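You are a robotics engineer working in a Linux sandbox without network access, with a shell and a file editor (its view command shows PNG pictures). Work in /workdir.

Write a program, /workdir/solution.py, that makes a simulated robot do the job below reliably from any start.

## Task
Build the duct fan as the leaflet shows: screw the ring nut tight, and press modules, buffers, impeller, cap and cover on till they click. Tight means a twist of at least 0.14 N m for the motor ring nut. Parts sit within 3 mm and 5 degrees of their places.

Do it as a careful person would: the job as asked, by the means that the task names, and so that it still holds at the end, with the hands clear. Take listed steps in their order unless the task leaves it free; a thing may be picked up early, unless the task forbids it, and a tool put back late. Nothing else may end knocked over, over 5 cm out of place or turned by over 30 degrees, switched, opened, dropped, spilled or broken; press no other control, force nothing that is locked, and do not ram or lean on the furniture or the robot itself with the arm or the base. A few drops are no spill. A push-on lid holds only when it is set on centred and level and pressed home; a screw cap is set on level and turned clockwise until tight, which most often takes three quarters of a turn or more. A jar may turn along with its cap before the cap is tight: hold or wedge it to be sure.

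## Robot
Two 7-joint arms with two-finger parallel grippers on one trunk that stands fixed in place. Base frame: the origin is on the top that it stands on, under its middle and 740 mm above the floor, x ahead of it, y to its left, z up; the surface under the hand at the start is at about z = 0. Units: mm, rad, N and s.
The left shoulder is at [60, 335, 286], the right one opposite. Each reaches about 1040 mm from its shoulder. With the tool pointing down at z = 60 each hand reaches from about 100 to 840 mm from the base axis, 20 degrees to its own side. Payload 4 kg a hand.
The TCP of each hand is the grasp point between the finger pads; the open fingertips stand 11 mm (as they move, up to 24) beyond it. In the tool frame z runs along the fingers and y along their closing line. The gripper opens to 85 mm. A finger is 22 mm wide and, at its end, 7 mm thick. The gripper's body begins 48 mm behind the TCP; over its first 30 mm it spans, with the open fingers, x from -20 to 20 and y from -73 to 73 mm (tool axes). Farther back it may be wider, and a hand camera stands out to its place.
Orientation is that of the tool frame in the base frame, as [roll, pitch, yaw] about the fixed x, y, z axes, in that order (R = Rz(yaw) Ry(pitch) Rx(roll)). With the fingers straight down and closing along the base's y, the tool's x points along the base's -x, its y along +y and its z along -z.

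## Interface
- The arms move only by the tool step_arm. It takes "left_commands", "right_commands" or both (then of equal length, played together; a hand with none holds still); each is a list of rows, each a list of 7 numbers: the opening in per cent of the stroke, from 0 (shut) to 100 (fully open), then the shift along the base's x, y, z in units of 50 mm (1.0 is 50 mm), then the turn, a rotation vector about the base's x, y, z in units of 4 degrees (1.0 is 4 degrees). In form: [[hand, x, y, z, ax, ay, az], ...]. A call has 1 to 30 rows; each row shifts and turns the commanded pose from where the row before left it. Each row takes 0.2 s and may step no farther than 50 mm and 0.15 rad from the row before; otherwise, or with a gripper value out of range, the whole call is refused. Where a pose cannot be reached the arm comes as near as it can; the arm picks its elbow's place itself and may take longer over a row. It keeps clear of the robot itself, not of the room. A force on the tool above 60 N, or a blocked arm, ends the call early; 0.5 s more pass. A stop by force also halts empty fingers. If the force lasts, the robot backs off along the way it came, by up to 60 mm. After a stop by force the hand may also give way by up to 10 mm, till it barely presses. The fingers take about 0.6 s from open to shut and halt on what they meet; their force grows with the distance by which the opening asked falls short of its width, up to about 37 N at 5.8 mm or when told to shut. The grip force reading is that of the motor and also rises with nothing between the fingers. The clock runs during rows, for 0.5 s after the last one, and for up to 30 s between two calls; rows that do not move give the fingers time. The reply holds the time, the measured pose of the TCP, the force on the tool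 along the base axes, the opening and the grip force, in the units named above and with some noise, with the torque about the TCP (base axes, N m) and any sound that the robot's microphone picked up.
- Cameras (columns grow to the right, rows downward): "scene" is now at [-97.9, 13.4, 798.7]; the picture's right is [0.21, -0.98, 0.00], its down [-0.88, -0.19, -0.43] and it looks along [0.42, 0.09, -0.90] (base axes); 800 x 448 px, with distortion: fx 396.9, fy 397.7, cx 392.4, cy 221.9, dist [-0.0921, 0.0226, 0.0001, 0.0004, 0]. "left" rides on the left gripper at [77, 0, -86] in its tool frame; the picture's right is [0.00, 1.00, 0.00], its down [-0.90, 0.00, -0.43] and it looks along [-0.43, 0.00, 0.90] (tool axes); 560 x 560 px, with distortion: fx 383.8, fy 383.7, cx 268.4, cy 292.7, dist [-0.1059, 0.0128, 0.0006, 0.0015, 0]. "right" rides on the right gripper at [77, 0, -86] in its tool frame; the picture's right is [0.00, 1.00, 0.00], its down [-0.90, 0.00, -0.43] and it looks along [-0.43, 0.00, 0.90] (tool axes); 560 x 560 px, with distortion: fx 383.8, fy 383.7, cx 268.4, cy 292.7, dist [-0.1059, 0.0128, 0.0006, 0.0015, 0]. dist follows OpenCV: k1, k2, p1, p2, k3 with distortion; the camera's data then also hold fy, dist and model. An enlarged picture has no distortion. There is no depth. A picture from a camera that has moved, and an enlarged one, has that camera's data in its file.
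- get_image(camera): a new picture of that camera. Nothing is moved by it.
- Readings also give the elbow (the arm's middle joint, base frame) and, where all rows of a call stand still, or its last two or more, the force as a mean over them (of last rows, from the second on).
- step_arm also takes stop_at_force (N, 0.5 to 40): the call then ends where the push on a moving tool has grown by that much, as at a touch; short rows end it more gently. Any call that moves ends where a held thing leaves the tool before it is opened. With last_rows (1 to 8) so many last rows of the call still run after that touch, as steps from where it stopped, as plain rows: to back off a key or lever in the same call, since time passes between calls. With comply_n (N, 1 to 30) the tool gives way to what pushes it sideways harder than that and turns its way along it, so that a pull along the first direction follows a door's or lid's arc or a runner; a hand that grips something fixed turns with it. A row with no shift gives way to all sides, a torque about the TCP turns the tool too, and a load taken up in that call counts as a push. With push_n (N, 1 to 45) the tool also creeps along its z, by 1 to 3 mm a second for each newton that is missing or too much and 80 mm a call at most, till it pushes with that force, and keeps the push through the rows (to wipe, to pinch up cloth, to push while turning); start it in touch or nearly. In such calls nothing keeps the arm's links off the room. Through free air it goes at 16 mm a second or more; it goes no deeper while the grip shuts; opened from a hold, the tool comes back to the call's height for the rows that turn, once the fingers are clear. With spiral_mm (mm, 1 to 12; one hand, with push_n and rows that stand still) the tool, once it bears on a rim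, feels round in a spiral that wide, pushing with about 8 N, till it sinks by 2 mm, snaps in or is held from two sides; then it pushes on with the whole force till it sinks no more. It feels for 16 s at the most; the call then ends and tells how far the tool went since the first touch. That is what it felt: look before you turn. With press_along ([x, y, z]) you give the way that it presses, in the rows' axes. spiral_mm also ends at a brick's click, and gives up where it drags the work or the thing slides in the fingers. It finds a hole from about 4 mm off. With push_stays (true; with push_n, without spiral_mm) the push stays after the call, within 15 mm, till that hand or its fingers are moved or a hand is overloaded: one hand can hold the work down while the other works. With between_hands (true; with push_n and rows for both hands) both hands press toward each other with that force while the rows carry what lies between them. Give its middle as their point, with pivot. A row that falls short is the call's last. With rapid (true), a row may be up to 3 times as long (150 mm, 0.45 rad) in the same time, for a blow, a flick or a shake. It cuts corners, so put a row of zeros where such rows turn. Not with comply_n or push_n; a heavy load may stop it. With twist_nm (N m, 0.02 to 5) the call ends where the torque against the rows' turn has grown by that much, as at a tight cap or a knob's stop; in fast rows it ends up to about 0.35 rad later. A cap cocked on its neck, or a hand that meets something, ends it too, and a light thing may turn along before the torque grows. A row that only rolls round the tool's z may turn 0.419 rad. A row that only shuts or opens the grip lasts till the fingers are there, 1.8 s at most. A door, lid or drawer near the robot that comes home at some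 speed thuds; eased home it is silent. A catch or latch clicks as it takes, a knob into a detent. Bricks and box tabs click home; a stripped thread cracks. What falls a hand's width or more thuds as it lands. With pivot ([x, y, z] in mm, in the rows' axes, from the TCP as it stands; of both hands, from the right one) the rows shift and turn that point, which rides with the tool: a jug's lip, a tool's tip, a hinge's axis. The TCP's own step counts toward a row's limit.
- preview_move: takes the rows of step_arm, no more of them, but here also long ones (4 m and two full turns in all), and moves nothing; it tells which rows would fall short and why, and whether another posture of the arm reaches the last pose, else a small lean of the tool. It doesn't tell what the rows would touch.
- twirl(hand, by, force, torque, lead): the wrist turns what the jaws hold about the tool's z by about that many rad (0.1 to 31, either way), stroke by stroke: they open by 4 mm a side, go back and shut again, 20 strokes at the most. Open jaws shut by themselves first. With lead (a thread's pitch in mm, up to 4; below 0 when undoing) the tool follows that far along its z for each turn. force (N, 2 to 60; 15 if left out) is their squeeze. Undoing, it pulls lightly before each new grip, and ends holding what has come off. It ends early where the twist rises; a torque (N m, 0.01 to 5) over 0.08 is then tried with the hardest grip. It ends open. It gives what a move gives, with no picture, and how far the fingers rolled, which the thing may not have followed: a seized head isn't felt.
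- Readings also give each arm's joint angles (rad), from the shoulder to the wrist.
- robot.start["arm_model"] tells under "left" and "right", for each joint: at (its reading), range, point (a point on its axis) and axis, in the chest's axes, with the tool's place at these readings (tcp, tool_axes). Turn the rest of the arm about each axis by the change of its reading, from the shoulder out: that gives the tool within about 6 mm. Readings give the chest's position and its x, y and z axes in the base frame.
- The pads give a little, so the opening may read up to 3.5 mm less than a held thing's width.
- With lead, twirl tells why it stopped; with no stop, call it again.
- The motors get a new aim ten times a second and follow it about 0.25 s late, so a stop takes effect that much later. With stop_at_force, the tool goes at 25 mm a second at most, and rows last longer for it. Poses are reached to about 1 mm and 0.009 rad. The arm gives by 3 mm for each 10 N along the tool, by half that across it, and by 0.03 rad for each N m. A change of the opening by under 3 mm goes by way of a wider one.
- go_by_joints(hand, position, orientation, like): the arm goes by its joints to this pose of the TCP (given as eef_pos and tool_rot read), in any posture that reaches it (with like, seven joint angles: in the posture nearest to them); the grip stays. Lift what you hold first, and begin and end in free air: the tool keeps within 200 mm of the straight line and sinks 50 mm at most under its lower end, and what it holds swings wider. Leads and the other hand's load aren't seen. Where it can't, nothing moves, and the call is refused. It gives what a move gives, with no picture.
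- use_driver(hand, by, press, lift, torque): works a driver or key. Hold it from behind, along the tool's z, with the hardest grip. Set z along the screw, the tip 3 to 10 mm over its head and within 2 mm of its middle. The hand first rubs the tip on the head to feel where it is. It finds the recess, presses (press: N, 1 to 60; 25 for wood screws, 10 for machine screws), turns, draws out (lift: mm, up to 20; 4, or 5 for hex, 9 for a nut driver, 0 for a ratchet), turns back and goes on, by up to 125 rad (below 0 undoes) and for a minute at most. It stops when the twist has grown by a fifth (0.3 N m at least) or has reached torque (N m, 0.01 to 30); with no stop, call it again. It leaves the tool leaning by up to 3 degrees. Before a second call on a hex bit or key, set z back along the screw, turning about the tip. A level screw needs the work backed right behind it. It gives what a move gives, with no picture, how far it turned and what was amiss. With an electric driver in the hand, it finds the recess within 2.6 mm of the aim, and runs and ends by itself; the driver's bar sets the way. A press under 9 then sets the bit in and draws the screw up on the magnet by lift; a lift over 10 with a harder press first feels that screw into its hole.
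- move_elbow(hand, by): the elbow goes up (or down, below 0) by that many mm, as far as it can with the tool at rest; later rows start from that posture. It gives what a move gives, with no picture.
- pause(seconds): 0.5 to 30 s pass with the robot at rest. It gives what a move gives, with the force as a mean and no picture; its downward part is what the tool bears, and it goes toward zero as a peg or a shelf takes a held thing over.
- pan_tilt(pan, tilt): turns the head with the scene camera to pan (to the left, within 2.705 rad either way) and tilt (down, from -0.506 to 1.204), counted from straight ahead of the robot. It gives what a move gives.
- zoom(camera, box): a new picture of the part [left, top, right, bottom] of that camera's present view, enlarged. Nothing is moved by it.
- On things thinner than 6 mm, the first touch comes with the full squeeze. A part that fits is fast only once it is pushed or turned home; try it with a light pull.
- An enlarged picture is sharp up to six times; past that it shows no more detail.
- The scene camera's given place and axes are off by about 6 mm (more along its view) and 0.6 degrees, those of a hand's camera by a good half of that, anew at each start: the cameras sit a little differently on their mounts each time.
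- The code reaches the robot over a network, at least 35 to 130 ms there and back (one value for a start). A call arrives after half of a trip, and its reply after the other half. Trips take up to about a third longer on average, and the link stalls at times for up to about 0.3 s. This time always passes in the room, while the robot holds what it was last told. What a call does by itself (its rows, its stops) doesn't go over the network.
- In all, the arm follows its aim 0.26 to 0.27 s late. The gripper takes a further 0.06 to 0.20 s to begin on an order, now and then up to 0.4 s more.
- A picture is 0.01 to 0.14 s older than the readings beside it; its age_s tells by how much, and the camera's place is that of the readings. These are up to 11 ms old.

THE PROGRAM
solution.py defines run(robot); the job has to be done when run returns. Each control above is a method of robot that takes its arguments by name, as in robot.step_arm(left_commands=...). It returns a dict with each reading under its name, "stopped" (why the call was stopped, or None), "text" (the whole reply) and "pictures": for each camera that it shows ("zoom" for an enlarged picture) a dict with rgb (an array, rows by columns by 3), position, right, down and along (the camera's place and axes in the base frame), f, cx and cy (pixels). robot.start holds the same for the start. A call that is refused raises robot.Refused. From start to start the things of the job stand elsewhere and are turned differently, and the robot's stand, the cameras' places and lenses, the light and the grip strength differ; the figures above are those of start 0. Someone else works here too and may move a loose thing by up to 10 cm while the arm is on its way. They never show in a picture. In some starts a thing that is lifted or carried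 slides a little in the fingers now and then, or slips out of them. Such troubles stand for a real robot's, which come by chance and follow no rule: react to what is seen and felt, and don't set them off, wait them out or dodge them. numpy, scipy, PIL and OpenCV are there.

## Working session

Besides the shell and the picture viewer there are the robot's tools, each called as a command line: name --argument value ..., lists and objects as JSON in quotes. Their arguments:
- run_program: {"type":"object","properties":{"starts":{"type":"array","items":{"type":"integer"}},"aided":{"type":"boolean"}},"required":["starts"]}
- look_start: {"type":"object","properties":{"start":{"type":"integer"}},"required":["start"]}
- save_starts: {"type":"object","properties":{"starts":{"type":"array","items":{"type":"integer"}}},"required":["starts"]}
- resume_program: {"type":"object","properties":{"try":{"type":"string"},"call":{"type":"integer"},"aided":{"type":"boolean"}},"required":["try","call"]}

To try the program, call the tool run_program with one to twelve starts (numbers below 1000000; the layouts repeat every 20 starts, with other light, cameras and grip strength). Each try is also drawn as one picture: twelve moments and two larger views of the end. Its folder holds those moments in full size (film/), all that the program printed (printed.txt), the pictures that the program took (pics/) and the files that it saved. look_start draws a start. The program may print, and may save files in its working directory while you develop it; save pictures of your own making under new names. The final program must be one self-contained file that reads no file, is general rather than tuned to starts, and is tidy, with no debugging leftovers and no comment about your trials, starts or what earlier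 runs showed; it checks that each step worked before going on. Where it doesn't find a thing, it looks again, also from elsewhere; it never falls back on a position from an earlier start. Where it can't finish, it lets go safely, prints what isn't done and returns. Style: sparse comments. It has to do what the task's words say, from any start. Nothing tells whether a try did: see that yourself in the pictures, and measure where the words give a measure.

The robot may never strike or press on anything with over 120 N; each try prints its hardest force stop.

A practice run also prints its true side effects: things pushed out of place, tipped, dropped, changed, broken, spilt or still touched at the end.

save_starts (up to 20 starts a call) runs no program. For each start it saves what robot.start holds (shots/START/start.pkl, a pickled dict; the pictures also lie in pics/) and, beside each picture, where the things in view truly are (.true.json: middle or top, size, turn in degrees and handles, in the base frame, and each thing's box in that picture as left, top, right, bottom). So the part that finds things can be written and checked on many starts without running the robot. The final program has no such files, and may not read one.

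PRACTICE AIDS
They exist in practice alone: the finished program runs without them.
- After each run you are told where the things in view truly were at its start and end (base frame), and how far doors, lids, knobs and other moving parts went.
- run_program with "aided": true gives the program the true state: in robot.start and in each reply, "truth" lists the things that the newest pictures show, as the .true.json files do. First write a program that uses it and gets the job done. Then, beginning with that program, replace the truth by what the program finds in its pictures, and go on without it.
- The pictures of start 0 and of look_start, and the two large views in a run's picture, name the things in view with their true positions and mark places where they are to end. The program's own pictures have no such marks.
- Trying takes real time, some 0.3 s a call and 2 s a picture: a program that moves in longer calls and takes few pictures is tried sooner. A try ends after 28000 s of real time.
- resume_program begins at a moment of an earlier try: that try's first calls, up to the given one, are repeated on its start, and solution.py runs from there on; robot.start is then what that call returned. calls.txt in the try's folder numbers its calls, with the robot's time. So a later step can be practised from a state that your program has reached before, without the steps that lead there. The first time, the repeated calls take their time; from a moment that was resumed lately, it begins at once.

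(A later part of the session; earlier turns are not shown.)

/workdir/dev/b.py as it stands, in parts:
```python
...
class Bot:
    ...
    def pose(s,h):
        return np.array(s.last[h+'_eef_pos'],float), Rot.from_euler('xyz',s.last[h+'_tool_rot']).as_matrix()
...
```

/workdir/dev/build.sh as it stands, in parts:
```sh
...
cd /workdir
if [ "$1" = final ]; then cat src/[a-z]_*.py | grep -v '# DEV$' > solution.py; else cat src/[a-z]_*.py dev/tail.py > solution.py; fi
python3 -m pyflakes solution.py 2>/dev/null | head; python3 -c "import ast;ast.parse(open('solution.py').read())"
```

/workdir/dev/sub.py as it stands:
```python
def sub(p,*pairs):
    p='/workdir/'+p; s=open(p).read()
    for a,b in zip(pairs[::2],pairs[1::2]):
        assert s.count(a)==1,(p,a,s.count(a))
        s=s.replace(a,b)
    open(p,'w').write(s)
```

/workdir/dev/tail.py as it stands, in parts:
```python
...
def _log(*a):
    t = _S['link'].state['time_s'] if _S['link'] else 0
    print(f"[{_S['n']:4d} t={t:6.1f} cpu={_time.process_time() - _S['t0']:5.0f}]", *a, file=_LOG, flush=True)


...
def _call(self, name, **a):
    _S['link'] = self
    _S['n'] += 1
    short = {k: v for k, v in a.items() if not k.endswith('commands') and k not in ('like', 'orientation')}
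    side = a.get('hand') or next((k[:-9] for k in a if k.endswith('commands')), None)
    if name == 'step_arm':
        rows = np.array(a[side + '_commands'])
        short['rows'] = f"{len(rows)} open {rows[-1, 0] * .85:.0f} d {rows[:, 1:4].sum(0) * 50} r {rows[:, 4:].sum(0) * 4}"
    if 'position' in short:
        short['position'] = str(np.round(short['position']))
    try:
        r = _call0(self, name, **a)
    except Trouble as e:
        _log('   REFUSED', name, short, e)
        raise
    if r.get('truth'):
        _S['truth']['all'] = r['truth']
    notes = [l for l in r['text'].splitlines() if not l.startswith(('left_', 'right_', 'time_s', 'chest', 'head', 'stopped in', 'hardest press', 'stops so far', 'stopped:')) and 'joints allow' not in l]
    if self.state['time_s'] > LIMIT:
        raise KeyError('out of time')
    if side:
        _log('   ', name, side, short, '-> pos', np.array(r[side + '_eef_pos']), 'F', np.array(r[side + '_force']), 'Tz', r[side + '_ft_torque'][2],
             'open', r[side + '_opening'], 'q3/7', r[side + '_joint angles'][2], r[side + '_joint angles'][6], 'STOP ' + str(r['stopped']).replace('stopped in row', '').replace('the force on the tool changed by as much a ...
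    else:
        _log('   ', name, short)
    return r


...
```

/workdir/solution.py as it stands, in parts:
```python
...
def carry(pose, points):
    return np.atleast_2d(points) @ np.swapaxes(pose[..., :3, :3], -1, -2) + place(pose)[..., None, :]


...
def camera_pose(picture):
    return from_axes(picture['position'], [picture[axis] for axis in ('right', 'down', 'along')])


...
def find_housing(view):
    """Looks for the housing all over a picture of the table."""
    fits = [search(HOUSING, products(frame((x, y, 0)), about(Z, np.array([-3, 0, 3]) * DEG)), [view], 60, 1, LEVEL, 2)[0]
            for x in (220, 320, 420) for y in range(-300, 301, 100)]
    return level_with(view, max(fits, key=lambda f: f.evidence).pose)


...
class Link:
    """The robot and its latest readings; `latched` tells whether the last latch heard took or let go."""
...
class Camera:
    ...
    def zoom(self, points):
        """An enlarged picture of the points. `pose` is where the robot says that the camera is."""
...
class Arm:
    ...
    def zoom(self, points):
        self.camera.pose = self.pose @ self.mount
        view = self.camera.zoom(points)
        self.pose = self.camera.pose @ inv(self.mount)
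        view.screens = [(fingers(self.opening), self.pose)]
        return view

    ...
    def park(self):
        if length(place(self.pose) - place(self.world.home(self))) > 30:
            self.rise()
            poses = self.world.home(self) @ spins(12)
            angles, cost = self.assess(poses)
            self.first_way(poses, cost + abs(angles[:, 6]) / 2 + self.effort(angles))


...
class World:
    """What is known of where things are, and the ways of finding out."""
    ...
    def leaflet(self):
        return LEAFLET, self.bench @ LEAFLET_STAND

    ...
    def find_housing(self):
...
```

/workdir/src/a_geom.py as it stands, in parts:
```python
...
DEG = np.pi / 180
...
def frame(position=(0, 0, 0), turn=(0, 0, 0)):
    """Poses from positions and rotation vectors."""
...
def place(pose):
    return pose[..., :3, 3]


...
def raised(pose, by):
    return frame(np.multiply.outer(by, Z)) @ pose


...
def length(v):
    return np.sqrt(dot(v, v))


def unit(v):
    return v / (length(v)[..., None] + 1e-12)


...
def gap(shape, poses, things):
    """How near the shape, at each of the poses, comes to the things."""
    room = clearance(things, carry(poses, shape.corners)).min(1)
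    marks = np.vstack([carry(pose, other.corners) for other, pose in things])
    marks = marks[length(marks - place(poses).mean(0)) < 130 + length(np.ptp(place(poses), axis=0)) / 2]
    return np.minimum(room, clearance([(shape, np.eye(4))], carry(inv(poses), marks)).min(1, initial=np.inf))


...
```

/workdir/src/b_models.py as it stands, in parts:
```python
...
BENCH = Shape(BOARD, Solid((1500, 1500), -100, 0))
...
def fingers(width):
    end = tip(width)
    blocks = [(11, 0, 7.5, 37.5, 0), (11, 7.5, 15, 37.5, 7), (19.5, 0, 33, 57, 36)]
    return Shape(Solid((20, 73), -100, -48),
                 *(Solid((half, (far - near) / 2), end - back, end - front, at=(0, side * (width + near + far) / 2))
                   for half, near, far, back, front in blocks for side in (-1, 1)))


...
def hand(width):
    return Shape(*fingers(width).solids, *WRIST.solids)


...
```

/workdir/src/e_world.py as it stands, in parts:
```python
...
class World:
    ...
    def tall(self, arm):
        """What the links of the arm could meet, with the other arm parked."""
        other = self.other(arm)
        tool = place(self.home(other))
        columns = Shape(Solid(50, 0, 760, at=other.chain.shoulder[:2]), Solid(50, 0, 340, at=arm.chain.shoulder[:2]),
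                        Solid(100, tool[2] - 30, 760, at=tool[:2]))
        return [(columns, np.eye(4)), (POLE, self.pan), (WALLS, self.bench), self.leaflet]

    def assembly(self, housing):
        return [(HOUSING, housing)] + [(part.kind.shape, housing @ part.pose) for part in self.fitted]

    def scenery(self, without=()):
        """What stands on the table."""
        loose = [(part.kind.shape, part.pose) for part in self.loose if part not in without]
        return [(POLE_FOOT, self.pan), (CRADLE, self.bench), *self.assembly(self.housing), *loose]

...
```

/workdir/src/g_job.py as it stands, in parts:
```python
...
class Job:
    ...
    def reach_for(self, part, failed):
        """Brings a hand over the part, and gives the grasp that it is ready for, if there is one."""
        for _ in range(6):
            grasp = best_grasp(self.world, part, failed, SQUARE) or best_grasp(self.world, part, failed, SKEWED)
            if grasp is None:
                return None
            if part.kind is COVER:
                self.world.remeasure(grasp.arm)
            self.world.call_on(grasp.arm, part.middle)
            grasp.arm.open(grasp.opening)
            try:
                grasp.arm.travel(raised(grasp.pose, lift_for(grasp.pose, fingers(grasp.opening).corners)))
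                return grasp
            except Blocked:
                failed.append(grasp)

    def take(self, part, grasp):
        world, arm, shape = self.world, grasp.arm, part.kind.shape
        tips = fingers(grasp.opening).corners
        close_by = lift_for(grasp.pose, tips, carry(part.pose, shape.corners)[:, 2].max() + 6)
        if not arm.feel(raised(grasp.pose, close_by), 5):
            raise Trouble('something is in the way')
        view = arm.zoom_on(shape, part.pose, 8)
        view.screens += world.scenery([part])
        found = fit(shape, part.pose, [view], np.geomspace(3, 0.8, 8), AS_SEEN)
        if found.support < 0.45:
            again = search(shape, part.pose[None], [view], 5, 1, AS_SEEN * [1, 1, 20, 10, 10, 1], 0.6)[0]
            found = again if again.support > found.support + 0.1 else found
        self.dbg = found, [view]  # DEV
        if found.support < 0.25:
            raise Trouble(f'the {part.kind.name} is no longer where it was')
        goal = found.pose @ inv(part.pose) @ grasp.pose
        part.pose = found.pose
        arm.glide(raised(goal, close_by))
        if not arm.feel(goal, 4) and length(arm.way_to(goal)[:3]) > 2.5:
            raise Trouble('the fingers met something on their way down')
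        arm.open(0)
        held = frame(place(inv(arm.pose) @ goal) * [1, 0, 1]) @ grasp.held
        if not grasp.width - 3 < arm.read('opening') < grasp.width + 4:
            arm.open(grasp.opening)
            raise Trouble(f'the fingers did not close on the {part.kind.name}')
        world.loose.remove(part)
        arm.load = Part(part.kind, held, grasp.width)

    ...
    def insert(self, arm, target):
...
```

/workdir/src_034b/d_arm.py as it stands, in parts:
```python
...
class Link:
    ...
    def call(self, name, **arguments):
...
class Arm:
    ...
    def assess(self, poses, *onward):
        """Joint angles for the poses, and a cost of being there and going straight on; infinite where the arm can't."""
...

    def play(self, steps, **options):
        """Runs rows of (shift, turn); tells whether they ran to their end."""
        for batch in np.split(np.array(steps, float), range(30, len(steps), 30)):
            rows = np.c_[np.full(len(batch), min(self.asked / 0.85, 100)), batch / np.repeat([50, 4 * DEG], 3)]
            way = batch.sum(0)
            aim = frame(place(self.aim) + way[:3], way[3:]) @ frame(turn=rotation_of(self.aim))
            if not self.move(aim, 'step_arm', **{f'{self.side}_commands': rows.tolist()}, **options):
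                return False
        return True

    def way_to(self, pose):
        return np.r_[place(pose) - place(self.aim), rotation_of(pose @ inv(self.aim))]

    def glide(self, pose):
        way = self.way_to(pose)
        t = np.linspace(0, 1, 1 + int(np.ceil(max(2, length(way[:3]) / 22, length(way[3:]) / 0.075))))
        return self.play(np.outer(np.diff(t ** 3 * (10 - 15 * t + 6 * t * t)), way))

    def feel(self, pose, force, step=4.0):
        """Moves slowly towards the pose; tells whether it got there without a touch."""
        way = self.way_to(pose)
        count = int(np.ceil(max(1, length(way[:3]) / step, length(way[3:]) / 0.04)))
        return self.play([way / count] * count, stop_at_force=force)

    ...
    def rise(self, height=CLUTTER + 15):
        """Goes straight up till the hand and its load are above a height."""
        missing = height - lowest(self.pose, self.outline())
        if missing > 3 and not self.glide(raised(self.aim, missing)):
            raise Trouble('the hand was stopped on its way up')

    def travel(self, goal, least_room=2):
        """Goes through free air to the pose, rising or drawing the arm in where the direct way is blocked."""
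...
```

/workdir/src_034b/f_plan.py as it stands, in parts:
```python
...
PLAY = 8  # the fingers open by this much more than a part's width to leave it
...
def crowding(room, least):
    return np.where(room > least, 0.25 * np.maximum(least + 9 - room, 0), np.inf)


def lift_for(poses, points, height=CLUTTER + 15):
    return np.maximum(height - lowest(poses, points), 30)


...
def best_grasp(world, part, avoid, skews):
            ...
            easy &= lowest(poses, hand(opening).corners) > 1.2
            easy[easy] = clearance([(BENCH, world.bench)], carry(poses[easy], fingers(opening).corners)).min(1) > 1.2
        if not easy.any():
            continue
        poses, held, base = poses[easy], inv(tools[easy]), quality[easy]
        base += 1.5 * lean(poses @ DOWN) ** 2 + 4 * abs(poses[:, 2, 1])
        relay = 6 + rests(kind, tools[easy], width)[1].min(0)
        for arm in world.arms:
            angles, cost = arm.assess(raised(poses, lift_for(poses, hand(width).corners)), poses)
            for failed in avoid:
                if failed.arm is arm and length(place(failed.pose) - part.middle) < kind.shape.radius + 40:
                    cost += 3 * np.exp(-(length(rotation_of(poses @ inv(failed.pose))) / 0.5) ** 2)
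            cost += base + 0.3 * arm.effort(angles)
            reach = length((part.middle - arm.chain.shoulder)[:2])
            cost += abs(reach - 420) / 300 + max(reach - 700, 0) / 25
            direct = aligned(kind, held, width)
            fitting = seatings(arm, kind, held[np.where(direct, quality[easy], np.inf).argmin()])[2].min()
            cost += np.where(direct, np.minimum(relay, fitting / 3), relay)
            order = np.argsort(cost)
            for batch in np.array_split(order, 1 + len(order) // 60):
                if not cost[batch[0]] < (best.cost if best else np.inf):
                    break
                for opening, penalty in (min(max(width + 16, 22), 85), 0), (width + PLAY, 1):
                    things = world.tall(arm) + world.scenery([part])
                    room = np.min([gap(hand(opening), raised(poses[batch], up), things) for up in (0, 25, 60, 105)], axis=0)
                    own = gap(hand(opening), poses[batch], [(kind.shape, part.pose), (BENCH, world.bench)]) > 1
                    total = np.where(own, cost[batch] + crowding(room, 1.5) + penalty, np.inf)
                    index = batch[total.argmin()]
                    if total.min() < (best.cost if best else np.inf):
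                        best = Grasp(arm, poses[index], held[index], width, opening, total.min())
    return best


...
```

```bash
cd /workdir; cat > /tmp/ed.py <<'E'
import sys,re; sys.path.insert(0,'dev')
from sub import sub
sub('src/e_world.py','''    def assembly(self, housing):''','''    def withdrawn(self, poses, height):
        """The poses raised by a height: at a slant near an arm's column, which the fingers must keep clear of."""
        offsets = [(place(poses) - arm.chain.shoulder) * [1, 1, 0] for arm in self.arms]
        away = sum(unit(offset) * (length(offset) < 120)[..., None] for offset in offsets)
        return frame((Z + 0.7 * away) * np.asarray(height)[..., None]) @ poses

    def assembly(self, housing):''')
sub('src/d_arm.py','not self.glide(raised(self.aim, missing))','not self.glide(self.world.withdrawn(self.aim, missing))',
'"""Goes straight up till','"""Goes up till',
'''    def play(self, steps, **options):
        """Runs rows of (shift, turn); tells whether they ran to their end."""
        for batch in np.split(np.array(steps, float), range(30, len(steps), 30)):
            rows = np.c_[np.full(len(batch), min(self.asked / 0.85, 100)), batch / np.repeat([50, 4 * DEG], 3)]
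''','''    def commands(self, steps):
        rows = np.c_[np.full(len(steps), min(self.asked / 0.85, 100)), steps / np.repeat([50, 4 * DEG], 3)]
        return {f'{self.side}_commands': rows.tolist()}

    def can_reach(self, pose):
        """Whether the robot would go straight to the pose."""
        return 'fall short' not in self.link.call('preview_move', **self.commands([self.way_to(pose) / 12] * 12))['text']

    def play(self, steps, **options):
        """Runs rows of (shift, turn); tells whether they ran to their end."""
        for batch in np.split(np.array(steps, float), range(30, len(steps), 30)):
''',"**{f'{self.side}_commands': rows.tolist()}, **options):","**self.commands(batch), **options):")
sub('src/f_plan.py','arm.assess(raised(poses, lift_for(poses, hand(width).corners)), poses)','arm.assess(world.withdrawn(poses, lift_for(poses, hand(width).corners)), poses)',
'''                for opening, penalty in (min(max(width + 16, 22), 85), 0), (width + PLAY, 1):
                    things = world.tall(arm) + world.scenery([part])
                    room = np.min([gap(hand(opening), raised(poses[batch], up), things) for up in (0, 25, 60, 105)], axis=0)
                    own = gap(hand(opening), poses[batch], [(kind.shape, part.pose), (BENCH, world.bench)]) > 1
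                    total = np.where(own, cost[batch] + crowding(room, 1.5) + penalty, np.inf)
''','''                path = [world.withdrawn(poses[batch], up) for up in (0, 20, 55, 105)]
                around, close = world.tall(arm) + world.scenery([part]), [(kind.shape, part.pose), (BENCH, world.bench)]
                for opening, penalty in (min(max(width + 16, 22), 85), 0), (width + PLAY, 1):
                    room = np.min([gap(hand(opening), step, around) for step in path], axis=0)
                    clear = np.min([gap(hand(opening), step, close) for step in path[:2]], axis=0) > 1
                    total = np.where(clear, cost[batch] + crowding(room, 1.5) + penalty, np.inf)
''')
sub('src/g_job.py','''                grasp.arm.travel(raised(grasp.pose, lift_for(grasp.pose, fingers(grasp.opening).corners)))
                return grasp
            except Blocked:
                failed.append(grasp)
''','''                grasp.arm.travel(self.world.withdrawn(grasp.pose, lift_for(grasp.pose, fingers(grasp.opening).corners)))
                if grasp.arm.can_reach(grasp.pose):
                    return grasp
            except Blocked:
                pass
            failed.append(grasp)
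''','arm.feel(raised(grasp.pose, close_by), 5)','arm.feel(world.withdrawn(grasp.pose, close_by), 5)',
'''        arm.glide(raised(goal, close_by))
        if not arm.feel(goal, 4) and length(arm.way_to(goal)[:3]) > 2.5:
''','''        arm.glide(world.withdrawn(goal, close_by))
        arm.feel(goal, 4)
        if length(arm.way_to(goal)[:3]) > 2.5:
''')
sub('dev/tail.py',"""    if side:
        _log(""","""    if name == 'preview_move':
        _log('    preview', side, r['text'][:260].replace('\\n', ' '))
    elif side:
        _log(""","if name == 'step_arm':","if name in ('step_arm', 'preview_move'):")
E
python3 /tmp/ed.py; dev/build.sh; cat dev/plan_all.py
```

```text
import sys; sys.path.insert(0,'/workdir/dev')
from tplan import *
import re
def truth_of(n):
    """all things seen in any saved start of the layout"""
    T=[]
    for m in n%20,60+n%20,80+n%20:
        for f in glob.glob(f'/workdir/shots/{m}/pics/*.true.json'):
            t=json.load(open(f)); t=t if isinstance(t,list) else t['things']
            T+=[x for x in t if 'centre' in x and not any(length(np.subtract(x['centre'],y['centre']))<8 and x['name'][:6]==y['name'][:6] for y in T)]
    return T
def fill(w,T):
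    for k in ORDER:
        for t in T:
            if t['name'].startswith(N.get(k.name,k.name)) and 'work' not in t['name']:
                c=np.array(t['centre'],float); turn=about(Z,(t.get('yaw',0)+90*(k in (TIMER,HUMIDITY)))*DEG)@about(X,np.pi/2*(t.get('tilt',0)>60))
                w.loose.append(Part(k,resting(k.shape,turn,np.r_[c[:2],floor_at(w.bench,c[None])])))
def job_of(n):
    w,T=world_of(n); j=Job.__new__(Job); j.world=w; j.link=w.link; r=w.link.robot
    r.st.update(text='',stopped=None); r.pause=lambda **k: r.st
    for a in w.arms:
        def play(steps,a=a,**k):
            way=np.sum(steps,0); aim=frame(place(a.aim)+way[:3],way[3:])@frame(turn=rotation_of(a.aim))
            q=a.chain.follow(a.read('joint angles')[None],aim[None])[0][0]
            r.st.update({a.side+'_eef_pos':place(aim),a.side+'_tool_rot':Rotation.from_matrix(aim[:3,:3]).as_euler('xyz'),a.side+'_joint angles':q,a.side+'_opening':a.load.width if a.load else a.asked}); w.link.state.update(r.st); a.pose=a.aim=aim; return True
        a.play=play
    w.remeasure=lambda arm: None; w.confirm=lambda p: True
    w.locate=lambda kind: [p for p in w.loose if p.kind is kind][-1]
    for a in w.arms: a.park()
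    return j,w
def run_plan(n,rng=None):
    j,w=job_of(n); fill(w,truth_of(n)); out=[]
    for kind in ORDER:
        while any(p.kind is kind for p in w.loose):
            failed=[]; note=''
            if rng is not None:
                p=w.locate(kind)
                for _ in range(30):
                    pose=frame(np.r_[rng.uniform(-75,75,2),0])@p.pose; m=carry(pose,kind.shape.middle)[0]; pose=resting(kind.shape,pose,np.r_[m[:2],floor_at(w.bench,m[None])])
                    if 70<m[0]<620 and abs(m[1]-place(w.bench)[1])<560 and gap(kind.shape,pose[None],w.scenery([p])+w.tall(w.arms[0])[1:]+[a.body()[0] for a in w.arms])[0]>20: p.pose=pose; break
            m0=w.locate(kind).middle
            for step in range(8):
                try:
                    part,g=j.choose(kind,failed); a=g.arm; note+='s'*int(length(rotation_of(inv(part.pose)@g.pose@g.held)) % np.pi>0.1 and length(rotation_of(inv(part.pose)@g.pose@g.held))<1)
                    a.glide(g.pose); w.loose.remove(part); a.load=Part(part.kind,g.held,g.width); a.open(0); a.rise()
                    if part.kind is kind and aligned(kind,g.held,g.width):
                        try:
                            tg,poses,cost=seatings(a,kind,g.held); i=a.first_way(raised(poses,max(kind.entry+15,128)-place(tg)[0,2]),cost)
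                            a.glide(poses[i]); a.load=None; a.open(g.width+8); a.rise(); w.fitted.append(Part(kind,tg[i])); break
                        except Blocked: note+='b'
                    note+='r' if part.kind is kind else 'n'
                    poses,cost=resting_places(a); goal=poses[a.first_way(raised(poses,lift_for(poses,a.outline())),cost)]; a.glide(goal)
                    p=j.release(a); p.pose=w.settled(p.kind,p.pose); a.rise()
                except Trouble as e:
                    note+=f'[{str(e)[:18]}]'
                    if any(a.load for a in w.arms):
                        for a in w.arms: a.load=None
                        note+='!!HELD'; break
                    if 'no way' in str(e) and note.count('no way')>1: w.loose.remove(w.locate(kind)); break
            else: note+='!!FAIL'; w.loose.remove(w.locate(kind))
            if note or failed: out.append(f'{kind.name[:3]}{m0[:2].round()}:{note}{"f"*len(failed)}')
    print(n,len(w.fitted),*out,flush=True)
if __name__=='__main__':
    seed=int(sys.argv[1])
    for n in map(int,sys.argv[2:]): run_plan(n,np.random.default_rng(seed*100+n) if seed else None)
```

```bash
cd /workdir; export OMP_NUM_THREADS=1; sed -i "s/r.pause=lambda \*\*k: r.st/r.pause=r.preview_move=lambda **k: r.st/" dev/plan_all.py; (timeout 560 python3 dev/plan_all.py 0 0 1 2 3 4 5 6 7 8 9 > /tmp/a.txt 2>&1 & timeout 560 python3 dev/plan_all.py 0 10 11 12 13 14 15 16 17 18 19; wait; cat /tmp/a.txt)
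```

```text
10 13 rin[ 208. -411.]:r rub[ 291. -350.]:r
11 13 rub[ 253. -422.]:r cov[261. 399.]:r
12 13 hum[ 239. -411.]:r rub[ 252. -342.]:r
13 13 hum[204.  -8.]:s tim[ 262. -342.]:r
14 13 rub[  73. -238.]:r
15 12 mot[ 68. -79.]:rf tim[ 266. -378.]:r
16 13 rub[ 250. -411.]:r
17 13 cov[263. 348.]:r
18 13 rub[ 131. -333.]:rr rub[ 227. -450.]:r
19 13 hum[ 410. -448.]:rr tim[ 294. -290.]:r
0 13
1 13 tim[ 174. -234.]:r rub[ 177. -300.]:rr rub[98. 11.]:r
2 13
3 13 tim[117.  -4.]:r rub[ 91. -62.]:r
4 13 ter[452. 105.]:r
5 13 rin[  46. -124.]:r tim[419. -74.]:r rub[ 132. -283.]:r cov[254. 349.]:r
6 13 rub[ 237. -437.]:rr cov[248. 355.]:r
7 13 ter[ 198. -360.]:rr rub[ 255. -335.]:r
8 13 ter[ 226. -285.]:r hum[ 276. -255.]:r rub[ 184. -158.]:rr rub[ 80. -97.]:rf cov[236. 443.]:r
9 13 tim[388. -98.]:r
```

run_program --starts '[114,102,104,109,110,112,116,117]' --aided true

```text
start 114: the program ran to its end; ended at 908 s after 475 calls; force stops 0; side effects: none; picture: runs/038_start114/film.png
truly, at the start (base frame, mm): fan motor middle [416.0, -433.0, 49.0], turned 168.0 degrees; air guide ring middle [454.0, 147.0, 28.0], turned -72.0 degrees; motor ring nut middle [335.0, 111.0, 16.0], turned -94.0 degrees; timer module middle [500.0, -103.0, 21.0], turned 80.0 degrees; humidity module middle [399.0, -245.0, 21.0], turned 10.0 degrees; terminal block middle [329.0, -272.0, 21.0], turned 37.0 degrees; rubber buffer middle [73.0, -238.0, 8.0], turned -160.0 degrees; rubber buffer middle [205.0, -258.0, 17.0], turned 143.0 degrees; rubber buffer middle [407.0, -185.0, 17.0], turned -14.0 degrees; rubber buffer middle [261.0, -325.0, 17.0], turned -9.0 degrees; fan impeller middle [475.0, -205.0, 21.0], turned -90.0 degrees; shaft cap middle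 [234.0, 204.0, 17.0], turned 12.0 degrees; fan grille cover middle [337.0, 325.0, 45.0], turned 89.0 degrees; duct fan leaflet middle [675.0, -34.0, 133.0], turned -88.0 degrees; fan housing middle [325.0, -25.0, 44.0], turned -90.0 degrees; duct fan work board middle [375.0, -25.0, 34.0], turned -90.0 degrees
truly, at the end (base frame, mm): air guide ring middle [325.0, -25.0, 87.0], turned -114.0 degrees; motor ring nut middle [325.0, -24.0, 72.0], turned 159.0 degrees; timer module middle [325.0, 43.0, 80.0], turned 90.0 degrees; humidity module middle [325.0, -91.0, 80.0], turned 90.0 degrees; terminal block middle [392.0, -24.0, 80.0], turned 90.0 degrees; rubber buffer middle [391.0, 42.0, 76.0], turned 171.0 degrees; rubber buffer middle [259.0, 42.0, 76.0], turned -157.0 degrees; rubber buffer middle [391.0, -90.0, 76.0], turned 100.0 degrees; fan impeller middle [325.0, -24.0, 92.0], turned -48.0 degrees; shaft cap middle [325.0, -24.0, 112.0], turned 12.0 degrees; fan grille cover middle [325.0, -24.0, 104.0], turned 0.0 degrees
The fan is built.
calls 475 pics 96 cpu 80 MB 341

start 102: the program ran to its end; ended at 853 s after 432 calls; force stops 0; side effects: none; picture: runs/038_start102/film.png
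truly, at the start (base frame, mm): fan motor middle [171.0, -111.0, 44.0], turned -107.0 degrees; air guide ring middle [475.0, 195.0, 28.0], turned -90.0 degrees; motor ring nut middle [274.0, -179.0, 16.0], turned -77.0 degrees; timer module middle [381.0, -432.0, 19.0], turned -166.0 degrees; humidity module middle [213.0, -193.0, 21.0], turned -90.0 degrees; terminal block middle [443.0, -363.0, 21.0], turned 1.0 degrees; rubber buffer middle [244.0, -286.0, 17.0], turned -17.0 degrees; rubber buffer middle [525.0, -292.0, 17.0], turned -106.0 degrees; rubber buffer middle [183.0, -266.0, 8.0], turned -23.0 degrees; rubber buffer middle [320.0, -92.0, 17.0], turned 67.0 degrees; fan impeller middle [397.0, -197.0, 21.0], turned 95.0 degrees; shaft cap middle [443.0, 93.0, 17.0], turned -98.0 degrees; fan grille cover middle [413.0, 373.0, 45.0], turned -84.0 degrees; duct fan leaflet middle [670.0, 25.0, 133.0], turned -90.0 degrees; fan housing middle [325.0, 25.0, 44.0], turned -90.0 degrees; duct fan work board middle [375.0, 25.0, 34.0], turned -90.0 degrees
truly, at the end (base frame, mm): air guide ring middle [326.0, 25.0, 87.0], turned -107.0 degrees; motor ring nut middle [326.0, 25.0, 72.0], turned -136.0 degrees; timer module middle [326.0, 92.0, 80.0], turned -90.0 degrees; humidity module middle [326.0, -42.0, 80.0], turned -90.0 degrees; terminal block middle [393.0, 25.0, 80.0], turned 90.0 degrees; rubber buffer middle [260.0, 91.0, 76.0], turned -140.0 degrees; rubber buffer middle [260.0, -41.0, 76.0], turned 23.0 degrees; fan impeller middle [325.0, 25.0, 92.0], turned 157.0 degrees; shaft cap middle [325.0, 25.0, 112.0], turned -113.0 degrees; fan grille cover middle [326.0, 25.0, 104.0], turned -90.0 degrees
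The fan is built.
calls 432 pics 90 cpu 89 MB 344

start 104: the program ran to its end; ended at 871 s after 442 calls; force stops 0; side effects: none; picture: runs/038_start104/film.png
truly, at the start (base frame, mm): fan motor middle [244.0, -267.0, 49.0], turned -28.0 degrees; air guide ring middle [374.0, 260.0, 28.0], turned 1.0 degrees; motor ring nut middle [395.0, -275.0, 16.0], turned -106.0 degrees; timer module middle [118.0, -5.0, 12.0], turned 69.0 degrees; humidity module middle [123.0, -120.0, 12.0], turned -121.0 degrees; terminal block middle [452.0, 105.0, 21.0], turned -67.0 degrees; rubber buffer middle [495.0, -260.0, 17.0], turned -94.0 degrees; rubber buffer middle [340.0, -198.0, 17.0], turned 62.0 degrees; rubber buffer middle [527.0, -316.0, 17.0], turned -23.0 degrees; rubber buffer middle [491.0, -370.0, 17.0], turned 130.0 degrees; fan impeller middle [406.0, -92.0, 21.0], turned 55.0 degrees; shaft cap middle [521.0, -30.0, 17.0], turned 130.0 degrees; fan grille cover middle [308.0, 473.0, 45.0], turned -134.0 degrees; fan housing middle [325.0, 75.0, 44.0], turned -90.0 degrees; duct fan work board middle [375.0, 75.0, 34.0], turned -90.0 degrees; duct fan leaflet middle [674.0, 68.0, 133.0], turned -91.0 degrees
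truly, at the end (base frame, mm): fan motor middle [324.0, 75.0, 72.0], turned 47.0 degrees; air guide ring middle [325.0, 74.0, 87.0], turned -13.0 degrees; motor ring nut middle [324.0, 75.0, 72.0], turned -163.0 degrees; timer module middle [324.0, 142.0, 80.0], turned 90.0 degrees; humidity module middle [325.0, 8.0, 80.0], turned -90.0 degrees; terminal block middle [391.0, 75.0, 80.0], turned -90.0 degrees; rubber buffer middle [390.0, 141.0, 76.0], turned -6.0 degrees; rubber buffer middle [391.0, 9.0, 76.0], turned 120.0 degrees; rubber buffer middle [258.0, 141.0, 76.0], turned 8.0 degrees; rubber buffer middle [259.0, 9.0, 76.0], turned -161.0 degrees; fan impeller middle [324.0, 75.0, 92.0], turned 61.0 degrees; shaft cap middle [324.0, 75.0, 112.0], turned 146.0 degrees; fan grille cover middle [324.0, 75.0, 104.0], turned 90.0 degrees
The fan is built.
calls 442 pics 93 cpu 80 MB 385

start 109: the program ran to its end; ended at 1088 s after 595 calls; force stops 0; side effects: none; picture: runs/038_start109/film.png
truly, at the start (base frame, mm): fan motor middle [277.0, -421.0, 49.0], turned -71.0 degrees; air guide ring middle [490.0, 268.0, 28.0], turned 127.0 degrees; motor ring nut middle [460.0, -421.0, 16.0], turned -169.0 degrees; timer module middle [388.0, -98.0, 21.0], turned 54.0 degrees; humidity module middle [450.0, -275.0, 21.0], turned -143.0 degrees; terminal block middle [205.0, -173.0, 21.0], turned -9.0 degrees; rubber buffer middle [325.0, -233.0, 17.0], turned -44.0 degrees; rubber buffer middle [570.0, -271.0, 8.0], turned 134.0 degrees; rubber buffer middle [450.0, -35.0, 17.0], turned 165.0 degrees; rubber buffer middle [454.0, -77.0, 17.0], turned -74.0 degrees; fan impeller middle [251.0, -301.0, 21.0], turned 179.0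 degrees; shaft cap middle [517.0, -28.0, 17.0], turned -109.0 degrees; fan grille cover middle [278.0, 316.0, 45.0], turned 76.0 degrees; fan housing middle [325.0, 25.0, 44.0], turned -90.0 degrees; duct fan work board middle [375.0, 25.0, 34.0], turned -90.0 degrees; duct fan leaflet middle [679.0, 23.0, 133.0], turned -90.0 degrees
truly, at the end (base frame, mm): air guide ring middle [325.0, 26.0, 87.0], turned 113.0 degrees; motor ring nut middle [324.0, 26.0, 72.0], turned 119.0 degrees; timer module middle [324.0, 93.0, 80.0], turned 90.0 degrees; humidity module middle [324.0, -41.0, 80.0], turned -90.0 degrees; terminal block middle [391.0, 26.0, 80.0], turned 91.0 degrees; rubber buffer middle [390.0, -40.0, 76.0], turned 8.0 degrees; rubber buffer middle [258.0, 92.0, 76.0], turned 82.0 degrees; rubber buffer middle [390.0, 92.0, 76.0], turned 84.0 degrees; rubber buffer middle [258.0, -40.0, 76.0], turned -35.0 degrees; fan impeller middle [324.0, 26.0, 92.0], turned -110.0 degrees; shaft cap middle [324.0, 26.0, 112.0], turned -110.0 degrees; fan grille cover middle [324.0, 26.0, 104.0], turned 0.0 degrees
The fan is built.
calls 595 pics 107 cpu 120 MB 371

start 110: the program ran to its end; ended at 968 s after 491 calls; force stops 0; side effects: none; picture: runs/038_start110/film.png
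truly, at the start (base frame, mm): fan motor middle [173.0, -126.0, 44.0], turned -165.0 degrees; air guide ring middle [427.0, 198.0, 28.0], turned 98.0 degrees; motor ring nut middle [208.0, -411.0, 15.0], turned 1.0 degrees; timer module middle [312.0, -273.0, 21.0], turned 17.0 degrees; humidity module middle [467.0, 11.0, 21.0], turned 12.0 degrees; terminal block middle [509.0, -372.0, 21.0], turned 107.0 degrees; rubber buffer middle [323.0, -203.0, 17.0], turned 105.0 degrees; rubber buffer middle [291.0, -350.0, 17.0], turned 165.0 degrees; rubber buffer middle [405.0, -402.0, 17.0], turned -70.0 degrees; rubber buffer middle [202.0, -357.0, 17.0], turned 179.0 degrees; fan impeller middle [569.0, -271.0, 19.0], turned -142.0 degrees; shaft cap middle [523.0, 64.0, 17.0], turned 156.0 degrees; fan grille cover middle [285.0, 412.0, 45.0], turned 145.0 degrees; duct fan leaflet middle [681.0, 53.0, 133.0], turned -90.0 degrees; fan housing middle [325.0, 25.0, 44.0], turned -90.0 degrees; duct fan work board middle [375.0, 25.0, 34.0], turned -90.0 degrees
truly, at the end (base frame, mm): air guide ring middle [324.0, 24.0, 87.0], turned 53.0 degrees; motor ring nut middle [325.0, 25.0, 72.0], turned -40.0 degrees; timer module middle [325.0, 92.0, 80.0], turned 90.0 degrees; humidity module middle [325.0, -42.0, 80.0], turned -89.0 degrees; terminal block middle [392.0, 25.0, 80.0], turned 90.0 degrees; rubber buffer middle [259.0, -41.0, 76.0], turned -44.0 degrees; fan impeller middle [324.0, 24.0, 92.0], turned -55.0 degrees; shaft cap middle [324.0, 24.0, 112.0], turned 120.0 degrees; fan grille cover middle [325.0, 25.0, 104.0], turned 90.0 degrees
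The fan is built.
calls 491 pics 99 cpu 91 MB 393

start 112: the program ran to its end; ended at 997 s after 516 calls; force stops 0; side effects: none; picture: runs/038_start112/film.png
truly, at the start (base frame, mm): fan motor middle [429.0, -393.0, 49.0], turned -148.0 degrees; air guide ring middle [485.0, 88.0, 28.0], turned 11.0 degrees; motor ring nut middle [350.0, -358.0, 16.0], turned 84.0 degrees; timer module middle [365.0, -275.0, 21.0], turned -116.0 degrees; humidity module middle [239.0, -411.0, 21.0], turned 120.0 degrees; terminal block middle [442.0, -329.0, 21.0], turned 78.0 degrees; rubber buffer middle [374.0, -92.0, 17.0], turned -109.0 degrees; rubber buffer middle [252.0, -342.0, 17.0], turned 96.0 degrees; rubber buffer middle [452.0, -47.0, 17.0], turned -93.0 degrees; rubber buffer middle [296.0, -258.0, 17.0], turned -115.0 degrees; fan impeller middle [204.0, -184.0, 21.0], turned 162.0 degrees; shaft cap middle [493.0, 214.0, 17.0], turned -5.0 degrees; fan grille cover middle [315.0, 442.0, 45.0], turned -123.0 degrees; fan housing middle [325.0, 25.0, 44.0], turned -90.0 degrees; duct fan leaflet middle [671.0, 37.0, 133.0], turned -91.0 degrees; duct fan work board middle [375.0, 25.0, 34.0], turned -90.0 degrees
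truly, at the end (base frame, mm): air guide ring middle [325.0, 26.0, 87.0], turned 11.0 degrees; motor ring nut middle [325.0, 26.0, 72.0], turned 93.0 degrees; timer module middle [325.0, 93.0, 80.0], turned -90.0 degrees; humidity module middle [325.0, -41.0, 80.0], turned 90.0 degrees; terminal block middle [392.0, 26.0, 80.0], turned 90.0 degrees; rubber buffer middle [259.0, 92.0, 76.0], turned -69.0 degrees; rubber buffer middle [259.0, -40.0, 76.0], turned -49.0 degrees; rubber buffer middle [391.0, 92.0, 76.0], turned -171.0 degrees; fan impeller middle [326.0, 26.0, 92.0], turned 178.0 degrees; shaft cap middle [326.0, 26.0, 112.0], turned -5.0 degrees; fan grille cover middle [325.0, 26.0, 104.0], turned 180.0 degrees
The fan is built.
calls 516 pics 104 cpu 87 MB 387

start 116: the program ran to its end; ended at 877 s after 446 calls; force stops 0; side effects: none; picture: runs/038_start116/film.png
truly, at the start (base frame, mm): fan motor middle [506.0, -47.0, 49.0], turned -134.0 degrees; air guide ring middle [505.0, 278.0, 28.0], turned -87.0 degrees; motor ring nut middle [490.0, -340.0, 16.0], turned 49.0 degrees; timer module middle [328.0, -169.0, 21.0], turned 125.0 degrees; humidity module middle [566.0, -360.0, 17.0], turned -124.0 degrees; terminal block middle [482.0, -421.0, 21.0], turned 84.0 degrees; rubber buffer middle [241.0, -249.0, 17.0], turned 136.0 degrees; rubber buffer middle [250.0, -411.0, 17.0], turned 17.0 degrees; rubber buffer middle [374.0, -365.0, 17.0], turned 6.0 degrees; rubber buffer middle [427.0, -405.0, 17.0], turned 35.0 degrees; fan impeller middle [465.0, -198.0, 21.0], turned -115.0 degrees; shaft cap middle [303.0, 186.0, 17.0], turned 19.0 degrees; fan grille cover middle [326.0, 434.0, 45.0], turned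 165.0 degrees; fan housing middle [325.0, 25.0, 44.0], turned -90.0 degrees; duct fan work board middle [375.0, 25.0, 34.0], turned -90.0 degrees; duct fan leaflet middle [670.0, 25.0, 133.0], turned -90.0 degrees
truly, at the end (base frame, mm): fan motor middle [326.0, 25.0, 72.0], turned -134.0 degrees; air guide ring middle [326.0, 25.0, 87.0], turned -161.0 degrees; motor ring nut middle [326.0, 25.0, 72.0], turned 59.0 degrees; timer module middle [326.0, 92.0, 80.0], turned 90.0 degrees; humidity module middle [326.0, -42.0, 80.0], turned -90.0 degrees; terminal block middle [393.0, 25.0, 80.0], turned 90.0 degrees; rubber buffer middle [392.0, -41.0, 76.0], turned -130.0 degrees; rubber buffer middle [392.0, 91.0, 76.0], turned -114.0 degrees; fan impeller middle [326.0, 25.0, 92.0], turned -113.0 degrees; shaft cap middle [326.0, 25.0, 112.0], turned 17.0 degrees; fan grille cover middle [326.0, 25.0, 104.0], turned 90.0 degrees
The fan is built.
calls 446 pics 93 cpu 77 MB 396

start 117: the program ran to its end; ended at 877 s after 456 calls; force stops 0; side effects: none; picture: runs/038_start117/film.png
truly, at the start (base frame, mm): fan motor middle [518.0, 139.0, 49.0], turned -7.0 degrees; air guide ring middle [461.0, 341.0, 28.0], turned 158.0 degrees; motor ring nut middle [223.0, -219.0, 16.0], turned -32.0 degrees; timer module middle [475.0, -217.0, 21.0], turned 126.0 degrees; humidity module middle [473.0, -393.0, 21.0], turned 97.0 degrees; terminal block middle [144.0, -43.0, 12.0], turned 26.0 degrees; rubber buffer middle [311.0, -347.0, 17.0], turned 82.0 degrees; rubber buffer middle [375.0, -367.0, 17.0], turned 94.0 degrees; rubber buffer middle [383.0, -206.0, 17.0], turned -95.0 degrees; rubber buffer middle [501.0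, -72.0, 17.0], turned 138.0 degrees; fan impeller middle [485.0, 41.0, 21.0], turned 97.0 degrees; shaft cap middle [384.0, 156.0, 17.0], turned -153.0 degrees; fan grille cover middle [263.0, 348.0, 45.0], turned 165.0 degrees; fan housing middle [325.0, 25.0, 44.0], turned -90.0 degrees; duct fan work board middle [375.0, 25.0, 34.0], turned -90.0 degrees; duct fan leaflet middle [670.0, 25.0, 133.0], turned -90.0 degrees
truly, at the end (base frame, mm): fan motor middle [325.0, 25.0, 72.0], turned -6.0 degrees; air guide ring middle [325.0, 25.0, 87.0], turned 70.0 degrees; motor ring nut middle [325.0, 25.0, 72.0], turned -135.0 degrees; timer module middle [325.0, 92.0, 80.0], turned 91.0 degrees; humidity module middle [325.0, -42.0, 80.0], turned 90.0 degrees; terminal block middle [392.0, 25.0, 80.0], turned 90.0 degrees; rubber buffer middle [259.0, -41.0, 76.0], turned -78.0 degrees; rubber buffer middle [391.0, -41.0, 76.0], turned -56.0 degrees; fan impeller middle [325.0, 25.0, 92.0], turned 67.0 degrees; shaft cap middle [325.0, 25.0, 112.0], turned 177.0 degrees; fan grille cover middle [325.0, 25.0, 104.0], turned 0.0 degrees
The fan is built.
calls 456 pics 96 cpu 77 MB 335
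```

```bash
cd /workdir/runs; for d in 036_* 038_*; do [ $d = 036_start114 ] && continue; echo "== $d"; grep -E 'PRINT|leant|REFUSED|housing False|OVERVIEW|fall short|inspected False|seen False' $d/log.txt | sed -E 's/cpu= *[0-9]+//; s/ t= *[0-9.]+//' | cut -c1-190 | tail -n +2 | grep -v 'fan is built'; done
```

```text
== 036_start101
[ 128 ] PRINT Trying again: the terminal block is no longer where it was.
[ 141 ] = inspected False right terminal block sup 0.18 ev -41 d017_inspect_terminal_block mid [ 387.7  -396.02   20.4 ] lean 0.0 err [ 47.7  -29.02  -0.6 ] true tilt 0
[ 141 ] OVERVIEW 
== 036_start108
[ 252 ] PRINT Trying again: the part is not between the fingers.
[ 260 ] = inspected False right rubber buffer sup 0.01 ev -55 d045_inspect_rubber_buffer mid [250.3  -55.38  16.91] lean 0.1 err [42.3  83.62 -0.09] true tilt 0
[ 260 ] OVERVIEW 
[ 390 ] PRINT Trying again: the part is not between the fingers.
[ 486 ] PRINT Trying again: the part is not between the fingers.
[ 586 ] PRINT Trying again: the part is not between the fingers.
== 036_start113
[  65 ] PRINT Trying again: the part is not between the fingers.
== 036_start115
[ 195 ] PRINT Trying again: the timer module is no longer where it was.
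[ 202 ] = inspected False right timer module sup 0.10 ev -25 d034_inspect_timer_module mid [ 265.68 -377.6    20.35] lean 0.0 err [61.68 52.4  -0.65] true tilt 0
[ 202 ] OVERVIEW 
== 036_start118
[ 118 ] PRINT Trying again: the terminal block is no longer where it was.
[ 126 ] = inspected False right terminal block sup 0.02 ev -34 d017_inspect_terminal_block mid [ 337.64 -422.88   20.4 ] lean 0.0 err [ 65.64 -70.88  -0.6 ] true tilt 0
[ 126 ] OVERVIEW 
[ 355 ] = inspected False right rubber buffer sup 0.24 ev -25 d062_inspect_rubber_buffer mid [ 516.45 -453.71    7.9 ] lean 0.0 err [ 14.45 -13.71  -9.1 ] true tilt 0
[ 355 ] OVERVIEW 
[ 377 ] = inspected False right rubber buffer sup 0.20 ev -44 d063_inspect_rubber_buffer mid [ 516.46 -453.72    7.9 ] lean 0.0 err [ 14.46 -13.72  -9.1 ] true tilt 0
[ 399 ] = inspected False left rubber buffer sup 0.14 ev -74 d064_inspect_rubber_buffer mid [ 120.82 -402.5    10.86] lean 107.6 err [-106.18   47.5    -6.14] true tilt 0
[ 548 ] = housing False right sup 0.34 ev 8 d100_housing [274.18 -24.18  -0.02] [-0.01  0.02 -0.03] [[274.0, -24.0, 44.0]]
== 036_start119
[  70 ] PRINT Trying again: the motor is no longer where it was.
[  77 ] = inspected False left motor sup 0.10 ev -43 d003_inspect_motor mid [486.49 108.91  48.25] lean 0.0 err [ -5.51 -85.09  -0.75] true tilt 0
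[  77 ] OVERVIEW 
== 036_start41
[ 184 ] PRINT Trying again: the timer module is no longer where it was.
[ 199 ] = inspected False left timer module sup 0.23 ev -31 d031_inspect_timer_module mid [ 174.7  -234.3     8.75] lean 90.0 err [93.7  -6.3  -0.25] true tilt 90
[ 199 ] OVERVIEW 
[ 225 ]    REFUSED go_by_joints {'hand': 'left', 'position': '[  98. -229.  137.]'} go_by_joints was refused: it found no way there; nothing moved
[ 354 ] PRINT Trying again: the part is not between the fingers.
[ 372 ] PRINT Trying again: the part is not between the fingers.
[ 385 ] = inspected False left rubber buffer sup 0.11 ev -87 d056_inspect_rubber_buffer mid [565.98 227.29   7.91] lean 0.1 err [ -35.02 -229.71   -0.09] true tilt 0
[ 385 ] OVERVIEW 
[ 487 ] = inspected False right rubber buffer sup 0.20 ev -47 d078_inspect_rubber_buffer mid [549.85  -7.73  18.56] lean 94.8 err [157.85  33.27 -57.44] true tilt 0
[ 487 ] OVERVIEW 
[ 515 ] = inspected False right rubber buffer sup 0.10 ev -49 d079_inspect_rubber_buffer mid [105.45  54.52  10.78] lean 73.3 err [ 7.45 43.52  2.78] true tilt 0
[ 529 ] = inspected False right rubber buffer sup 0.19 ev -48 d080_inspect_rubber_buffer mid [550.33  -8.89  18.43] lean 93.9 err [158.33  32.11 -57.57] true tilt 0
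== 038_start102
== 038_start104
== 038_start109
[ 211 ] PRINT Trying again: the part is not between the fingers.
[ 219 ] = inspected False left timer module sup 0.21 ev -9 d032_inspect_timer_module mid [542.65 292.87  20.51] lean 0.4 err [ 39.65 225.87  -0.49] true tilt 0
[ 219 ] OVERVIEW 
[ 297 ] PRINT Trying again: the rubber buffer is no longer where it was.
[ 305 ] = inspected False right rubber buffer sup 0.01 ev -79 d049_inspect_rubber_buffer mid [ 325.18 -233.51   16.9 ] lean 0.0 err [-45.82 -31.51  -0.1 ] true tilt 0
[ 305 ] OVERVIEW 
[ 415 ] = inspected False left rubber buffer sup 0.01 ev -58 d071_inspect_rubber_buffer mid [340.89 265.27   2.55] lean 60.5 err [ 81.89 175.27 -73.45] true tilt 0
[ 415 ] OVERVIEW 
[ 502 ] = housing False left sup 0.34 ev 9 d085_housing [324.82  25.26   0.42] [ 0.02  0.02 -0.25] [[325.0, 25.0, 44.0]]
[ 507 ] = housing False left sup 0.35 ev 15 d086_housing [325.19  25.3    0.46] [ 0.02  0.02 -0.25] [[325.0, 25.0, 44.0]]
== 038_start110
[ 372 ] = housing False right sup 0.35 ev 13 d074_housing [324.57  24.52   0.27] [-0.02 -0.02  0.35] [[325.0, 25.0, 44.0]]
[ 390 ] PRINT Trying again: the shaft cap is no longer where it was.
[ 397 ] = inspected False left shaft cap sup 0.23 ev -15 d079_inspect_shaft_cap mid [523.07  63.7   16.  ] lean 0.0 err [ -4.93 -54.3   -1.  ] true tilt 0
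[ 397 ] OVERVIEW 
== 038_start112
[ 437 ] PRINT Trying again: the part is not between the fingers.
[ 486 ] PRINT Trying again: the part is not between the fingers.
== 038_start114
[ 351 ] = inspected False right impeller sup 0.04 ev -61 d069_inspect_impeller mid [ 475.74 -205.92   21.08] lean 0.0 err [-24.26 -95.92   0.08] true tilt 0
[ 351 ] OVERVIEW 
[ 438 ] = housing False left sup 0.32 ev 3 d088_housing [324.9  -22.73   0.94] [0.03 0.01 0.3 ] [[325.0, -24.0, 44.0]]
== 038_start116
[ 410 ] = housing False left sup 0.35 ev 9 d085_housing [325.09  25.61  -0.24] [0.   0.01 0.16] [[325.0, 25.0, 44.0]]
== 038_start117
```

```bash
cd /workdir; ls -t pics | head -40 | tr '\n' ' '; ls pics | grep -i leaf; ls start0/pics; cat start0/pics/000_scene.true.json 2>/dev/null | head -c 2500; grep -n 'twirl' runs/038_start102/log.txt | cut -c1-420
```

```text
m1.png m3.png m2.png all_scene.png 000_left.json
000_left.png
000_right.json
000_right.png
000_scene.json
000_scene.png
168:[ 113 t= 280.7 cpu=   42]     twirl left {'hand': 'left', 'by': 25, 'lead': np.float64(1.5), 'torque': 0.28} -> pos [324.3  25.   89.8] F [ 0.2 -0.4 -0.4] Tz 0.03 open 68.2 q3/7 -1.112 2.88  fingers rolled: 14.835 | strokes: 6
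169:[ 114 t= 319.7 cpu=   42]     twirl left {'hand': 'left', 'by': 25, 'lead': np.float64(1.5), 'torque': 0.28} -> pos [324.8  25.2  88.8] F [-0.7  0.  -0.1] Tz -0.03 open 67.9 q3/7 -0.749 1.501 STOP the twist at the wrist rose to the torque asked for fingers rolled: 5.603 | strokes: 4
170:[ 115 t= 331.0 cpu=   42]     twirl left {'hand': 'left', 'by': 25, 'lead': np.float64(1.5), 'torque': 0.28} -> pos [324.6  25.2  88.9] F [0.4 1.  0.4] Tz -0.04 open 69.0 q3/7 -0.761 1.538 STOP the twist at the wrist rose to the torque asked for fingers rolled: 0.035 | strokes: 2
```

View /workdir/runs/038_start102/film.png

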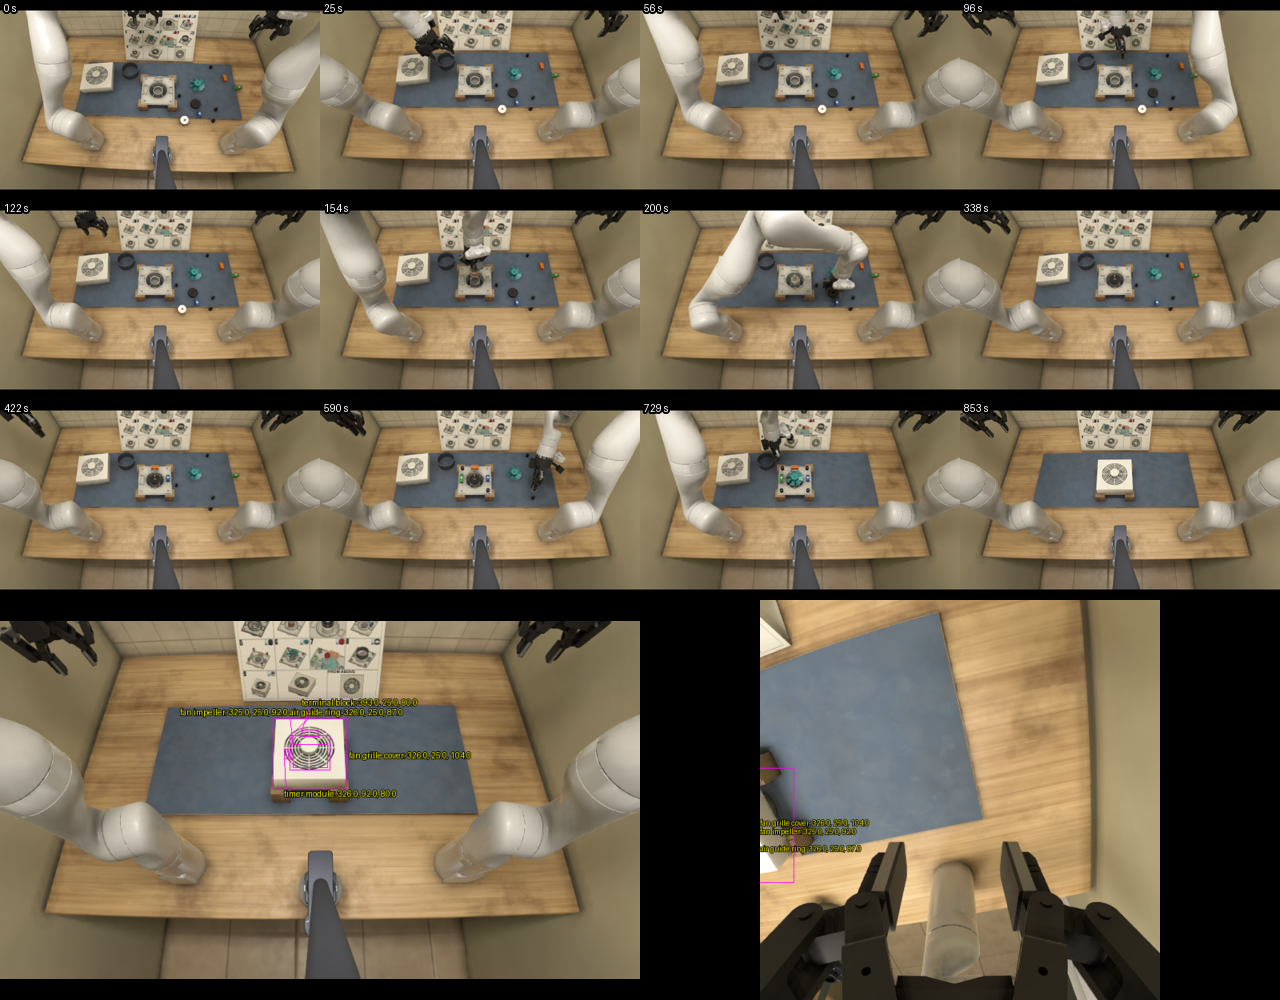

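```bash
cd /workdir; cat > dev/exp_leaf.py <<'E'


def run(robot):
    link = Link(robot); w = World(link); w.find_housing()
    for arm in w.arms: arm.park()
    link.call('pan_tilt', pan=0.0, tilt=0.75)
    w.head.pose = camera_pose(link.call('get_image', camera='scene')['pictures']['scene'])
    P = w.leaflet[1]
    ims = [[w.head.zoom(carry(P, np.array([(0, y + a, z + b) for a in (-125, 125) for b in (-58, 58)]))).rgb for y in (120, -120)] for z in (275, 168, 58)]
    cv2.imwrite('leaf.png', np.vstack([np.hstack(r) for r in ims])[..., ::-1])
E
cat src/[a-z]_*.py dev/exp_leaf.py > solution.py
```

```text
(no output)
```

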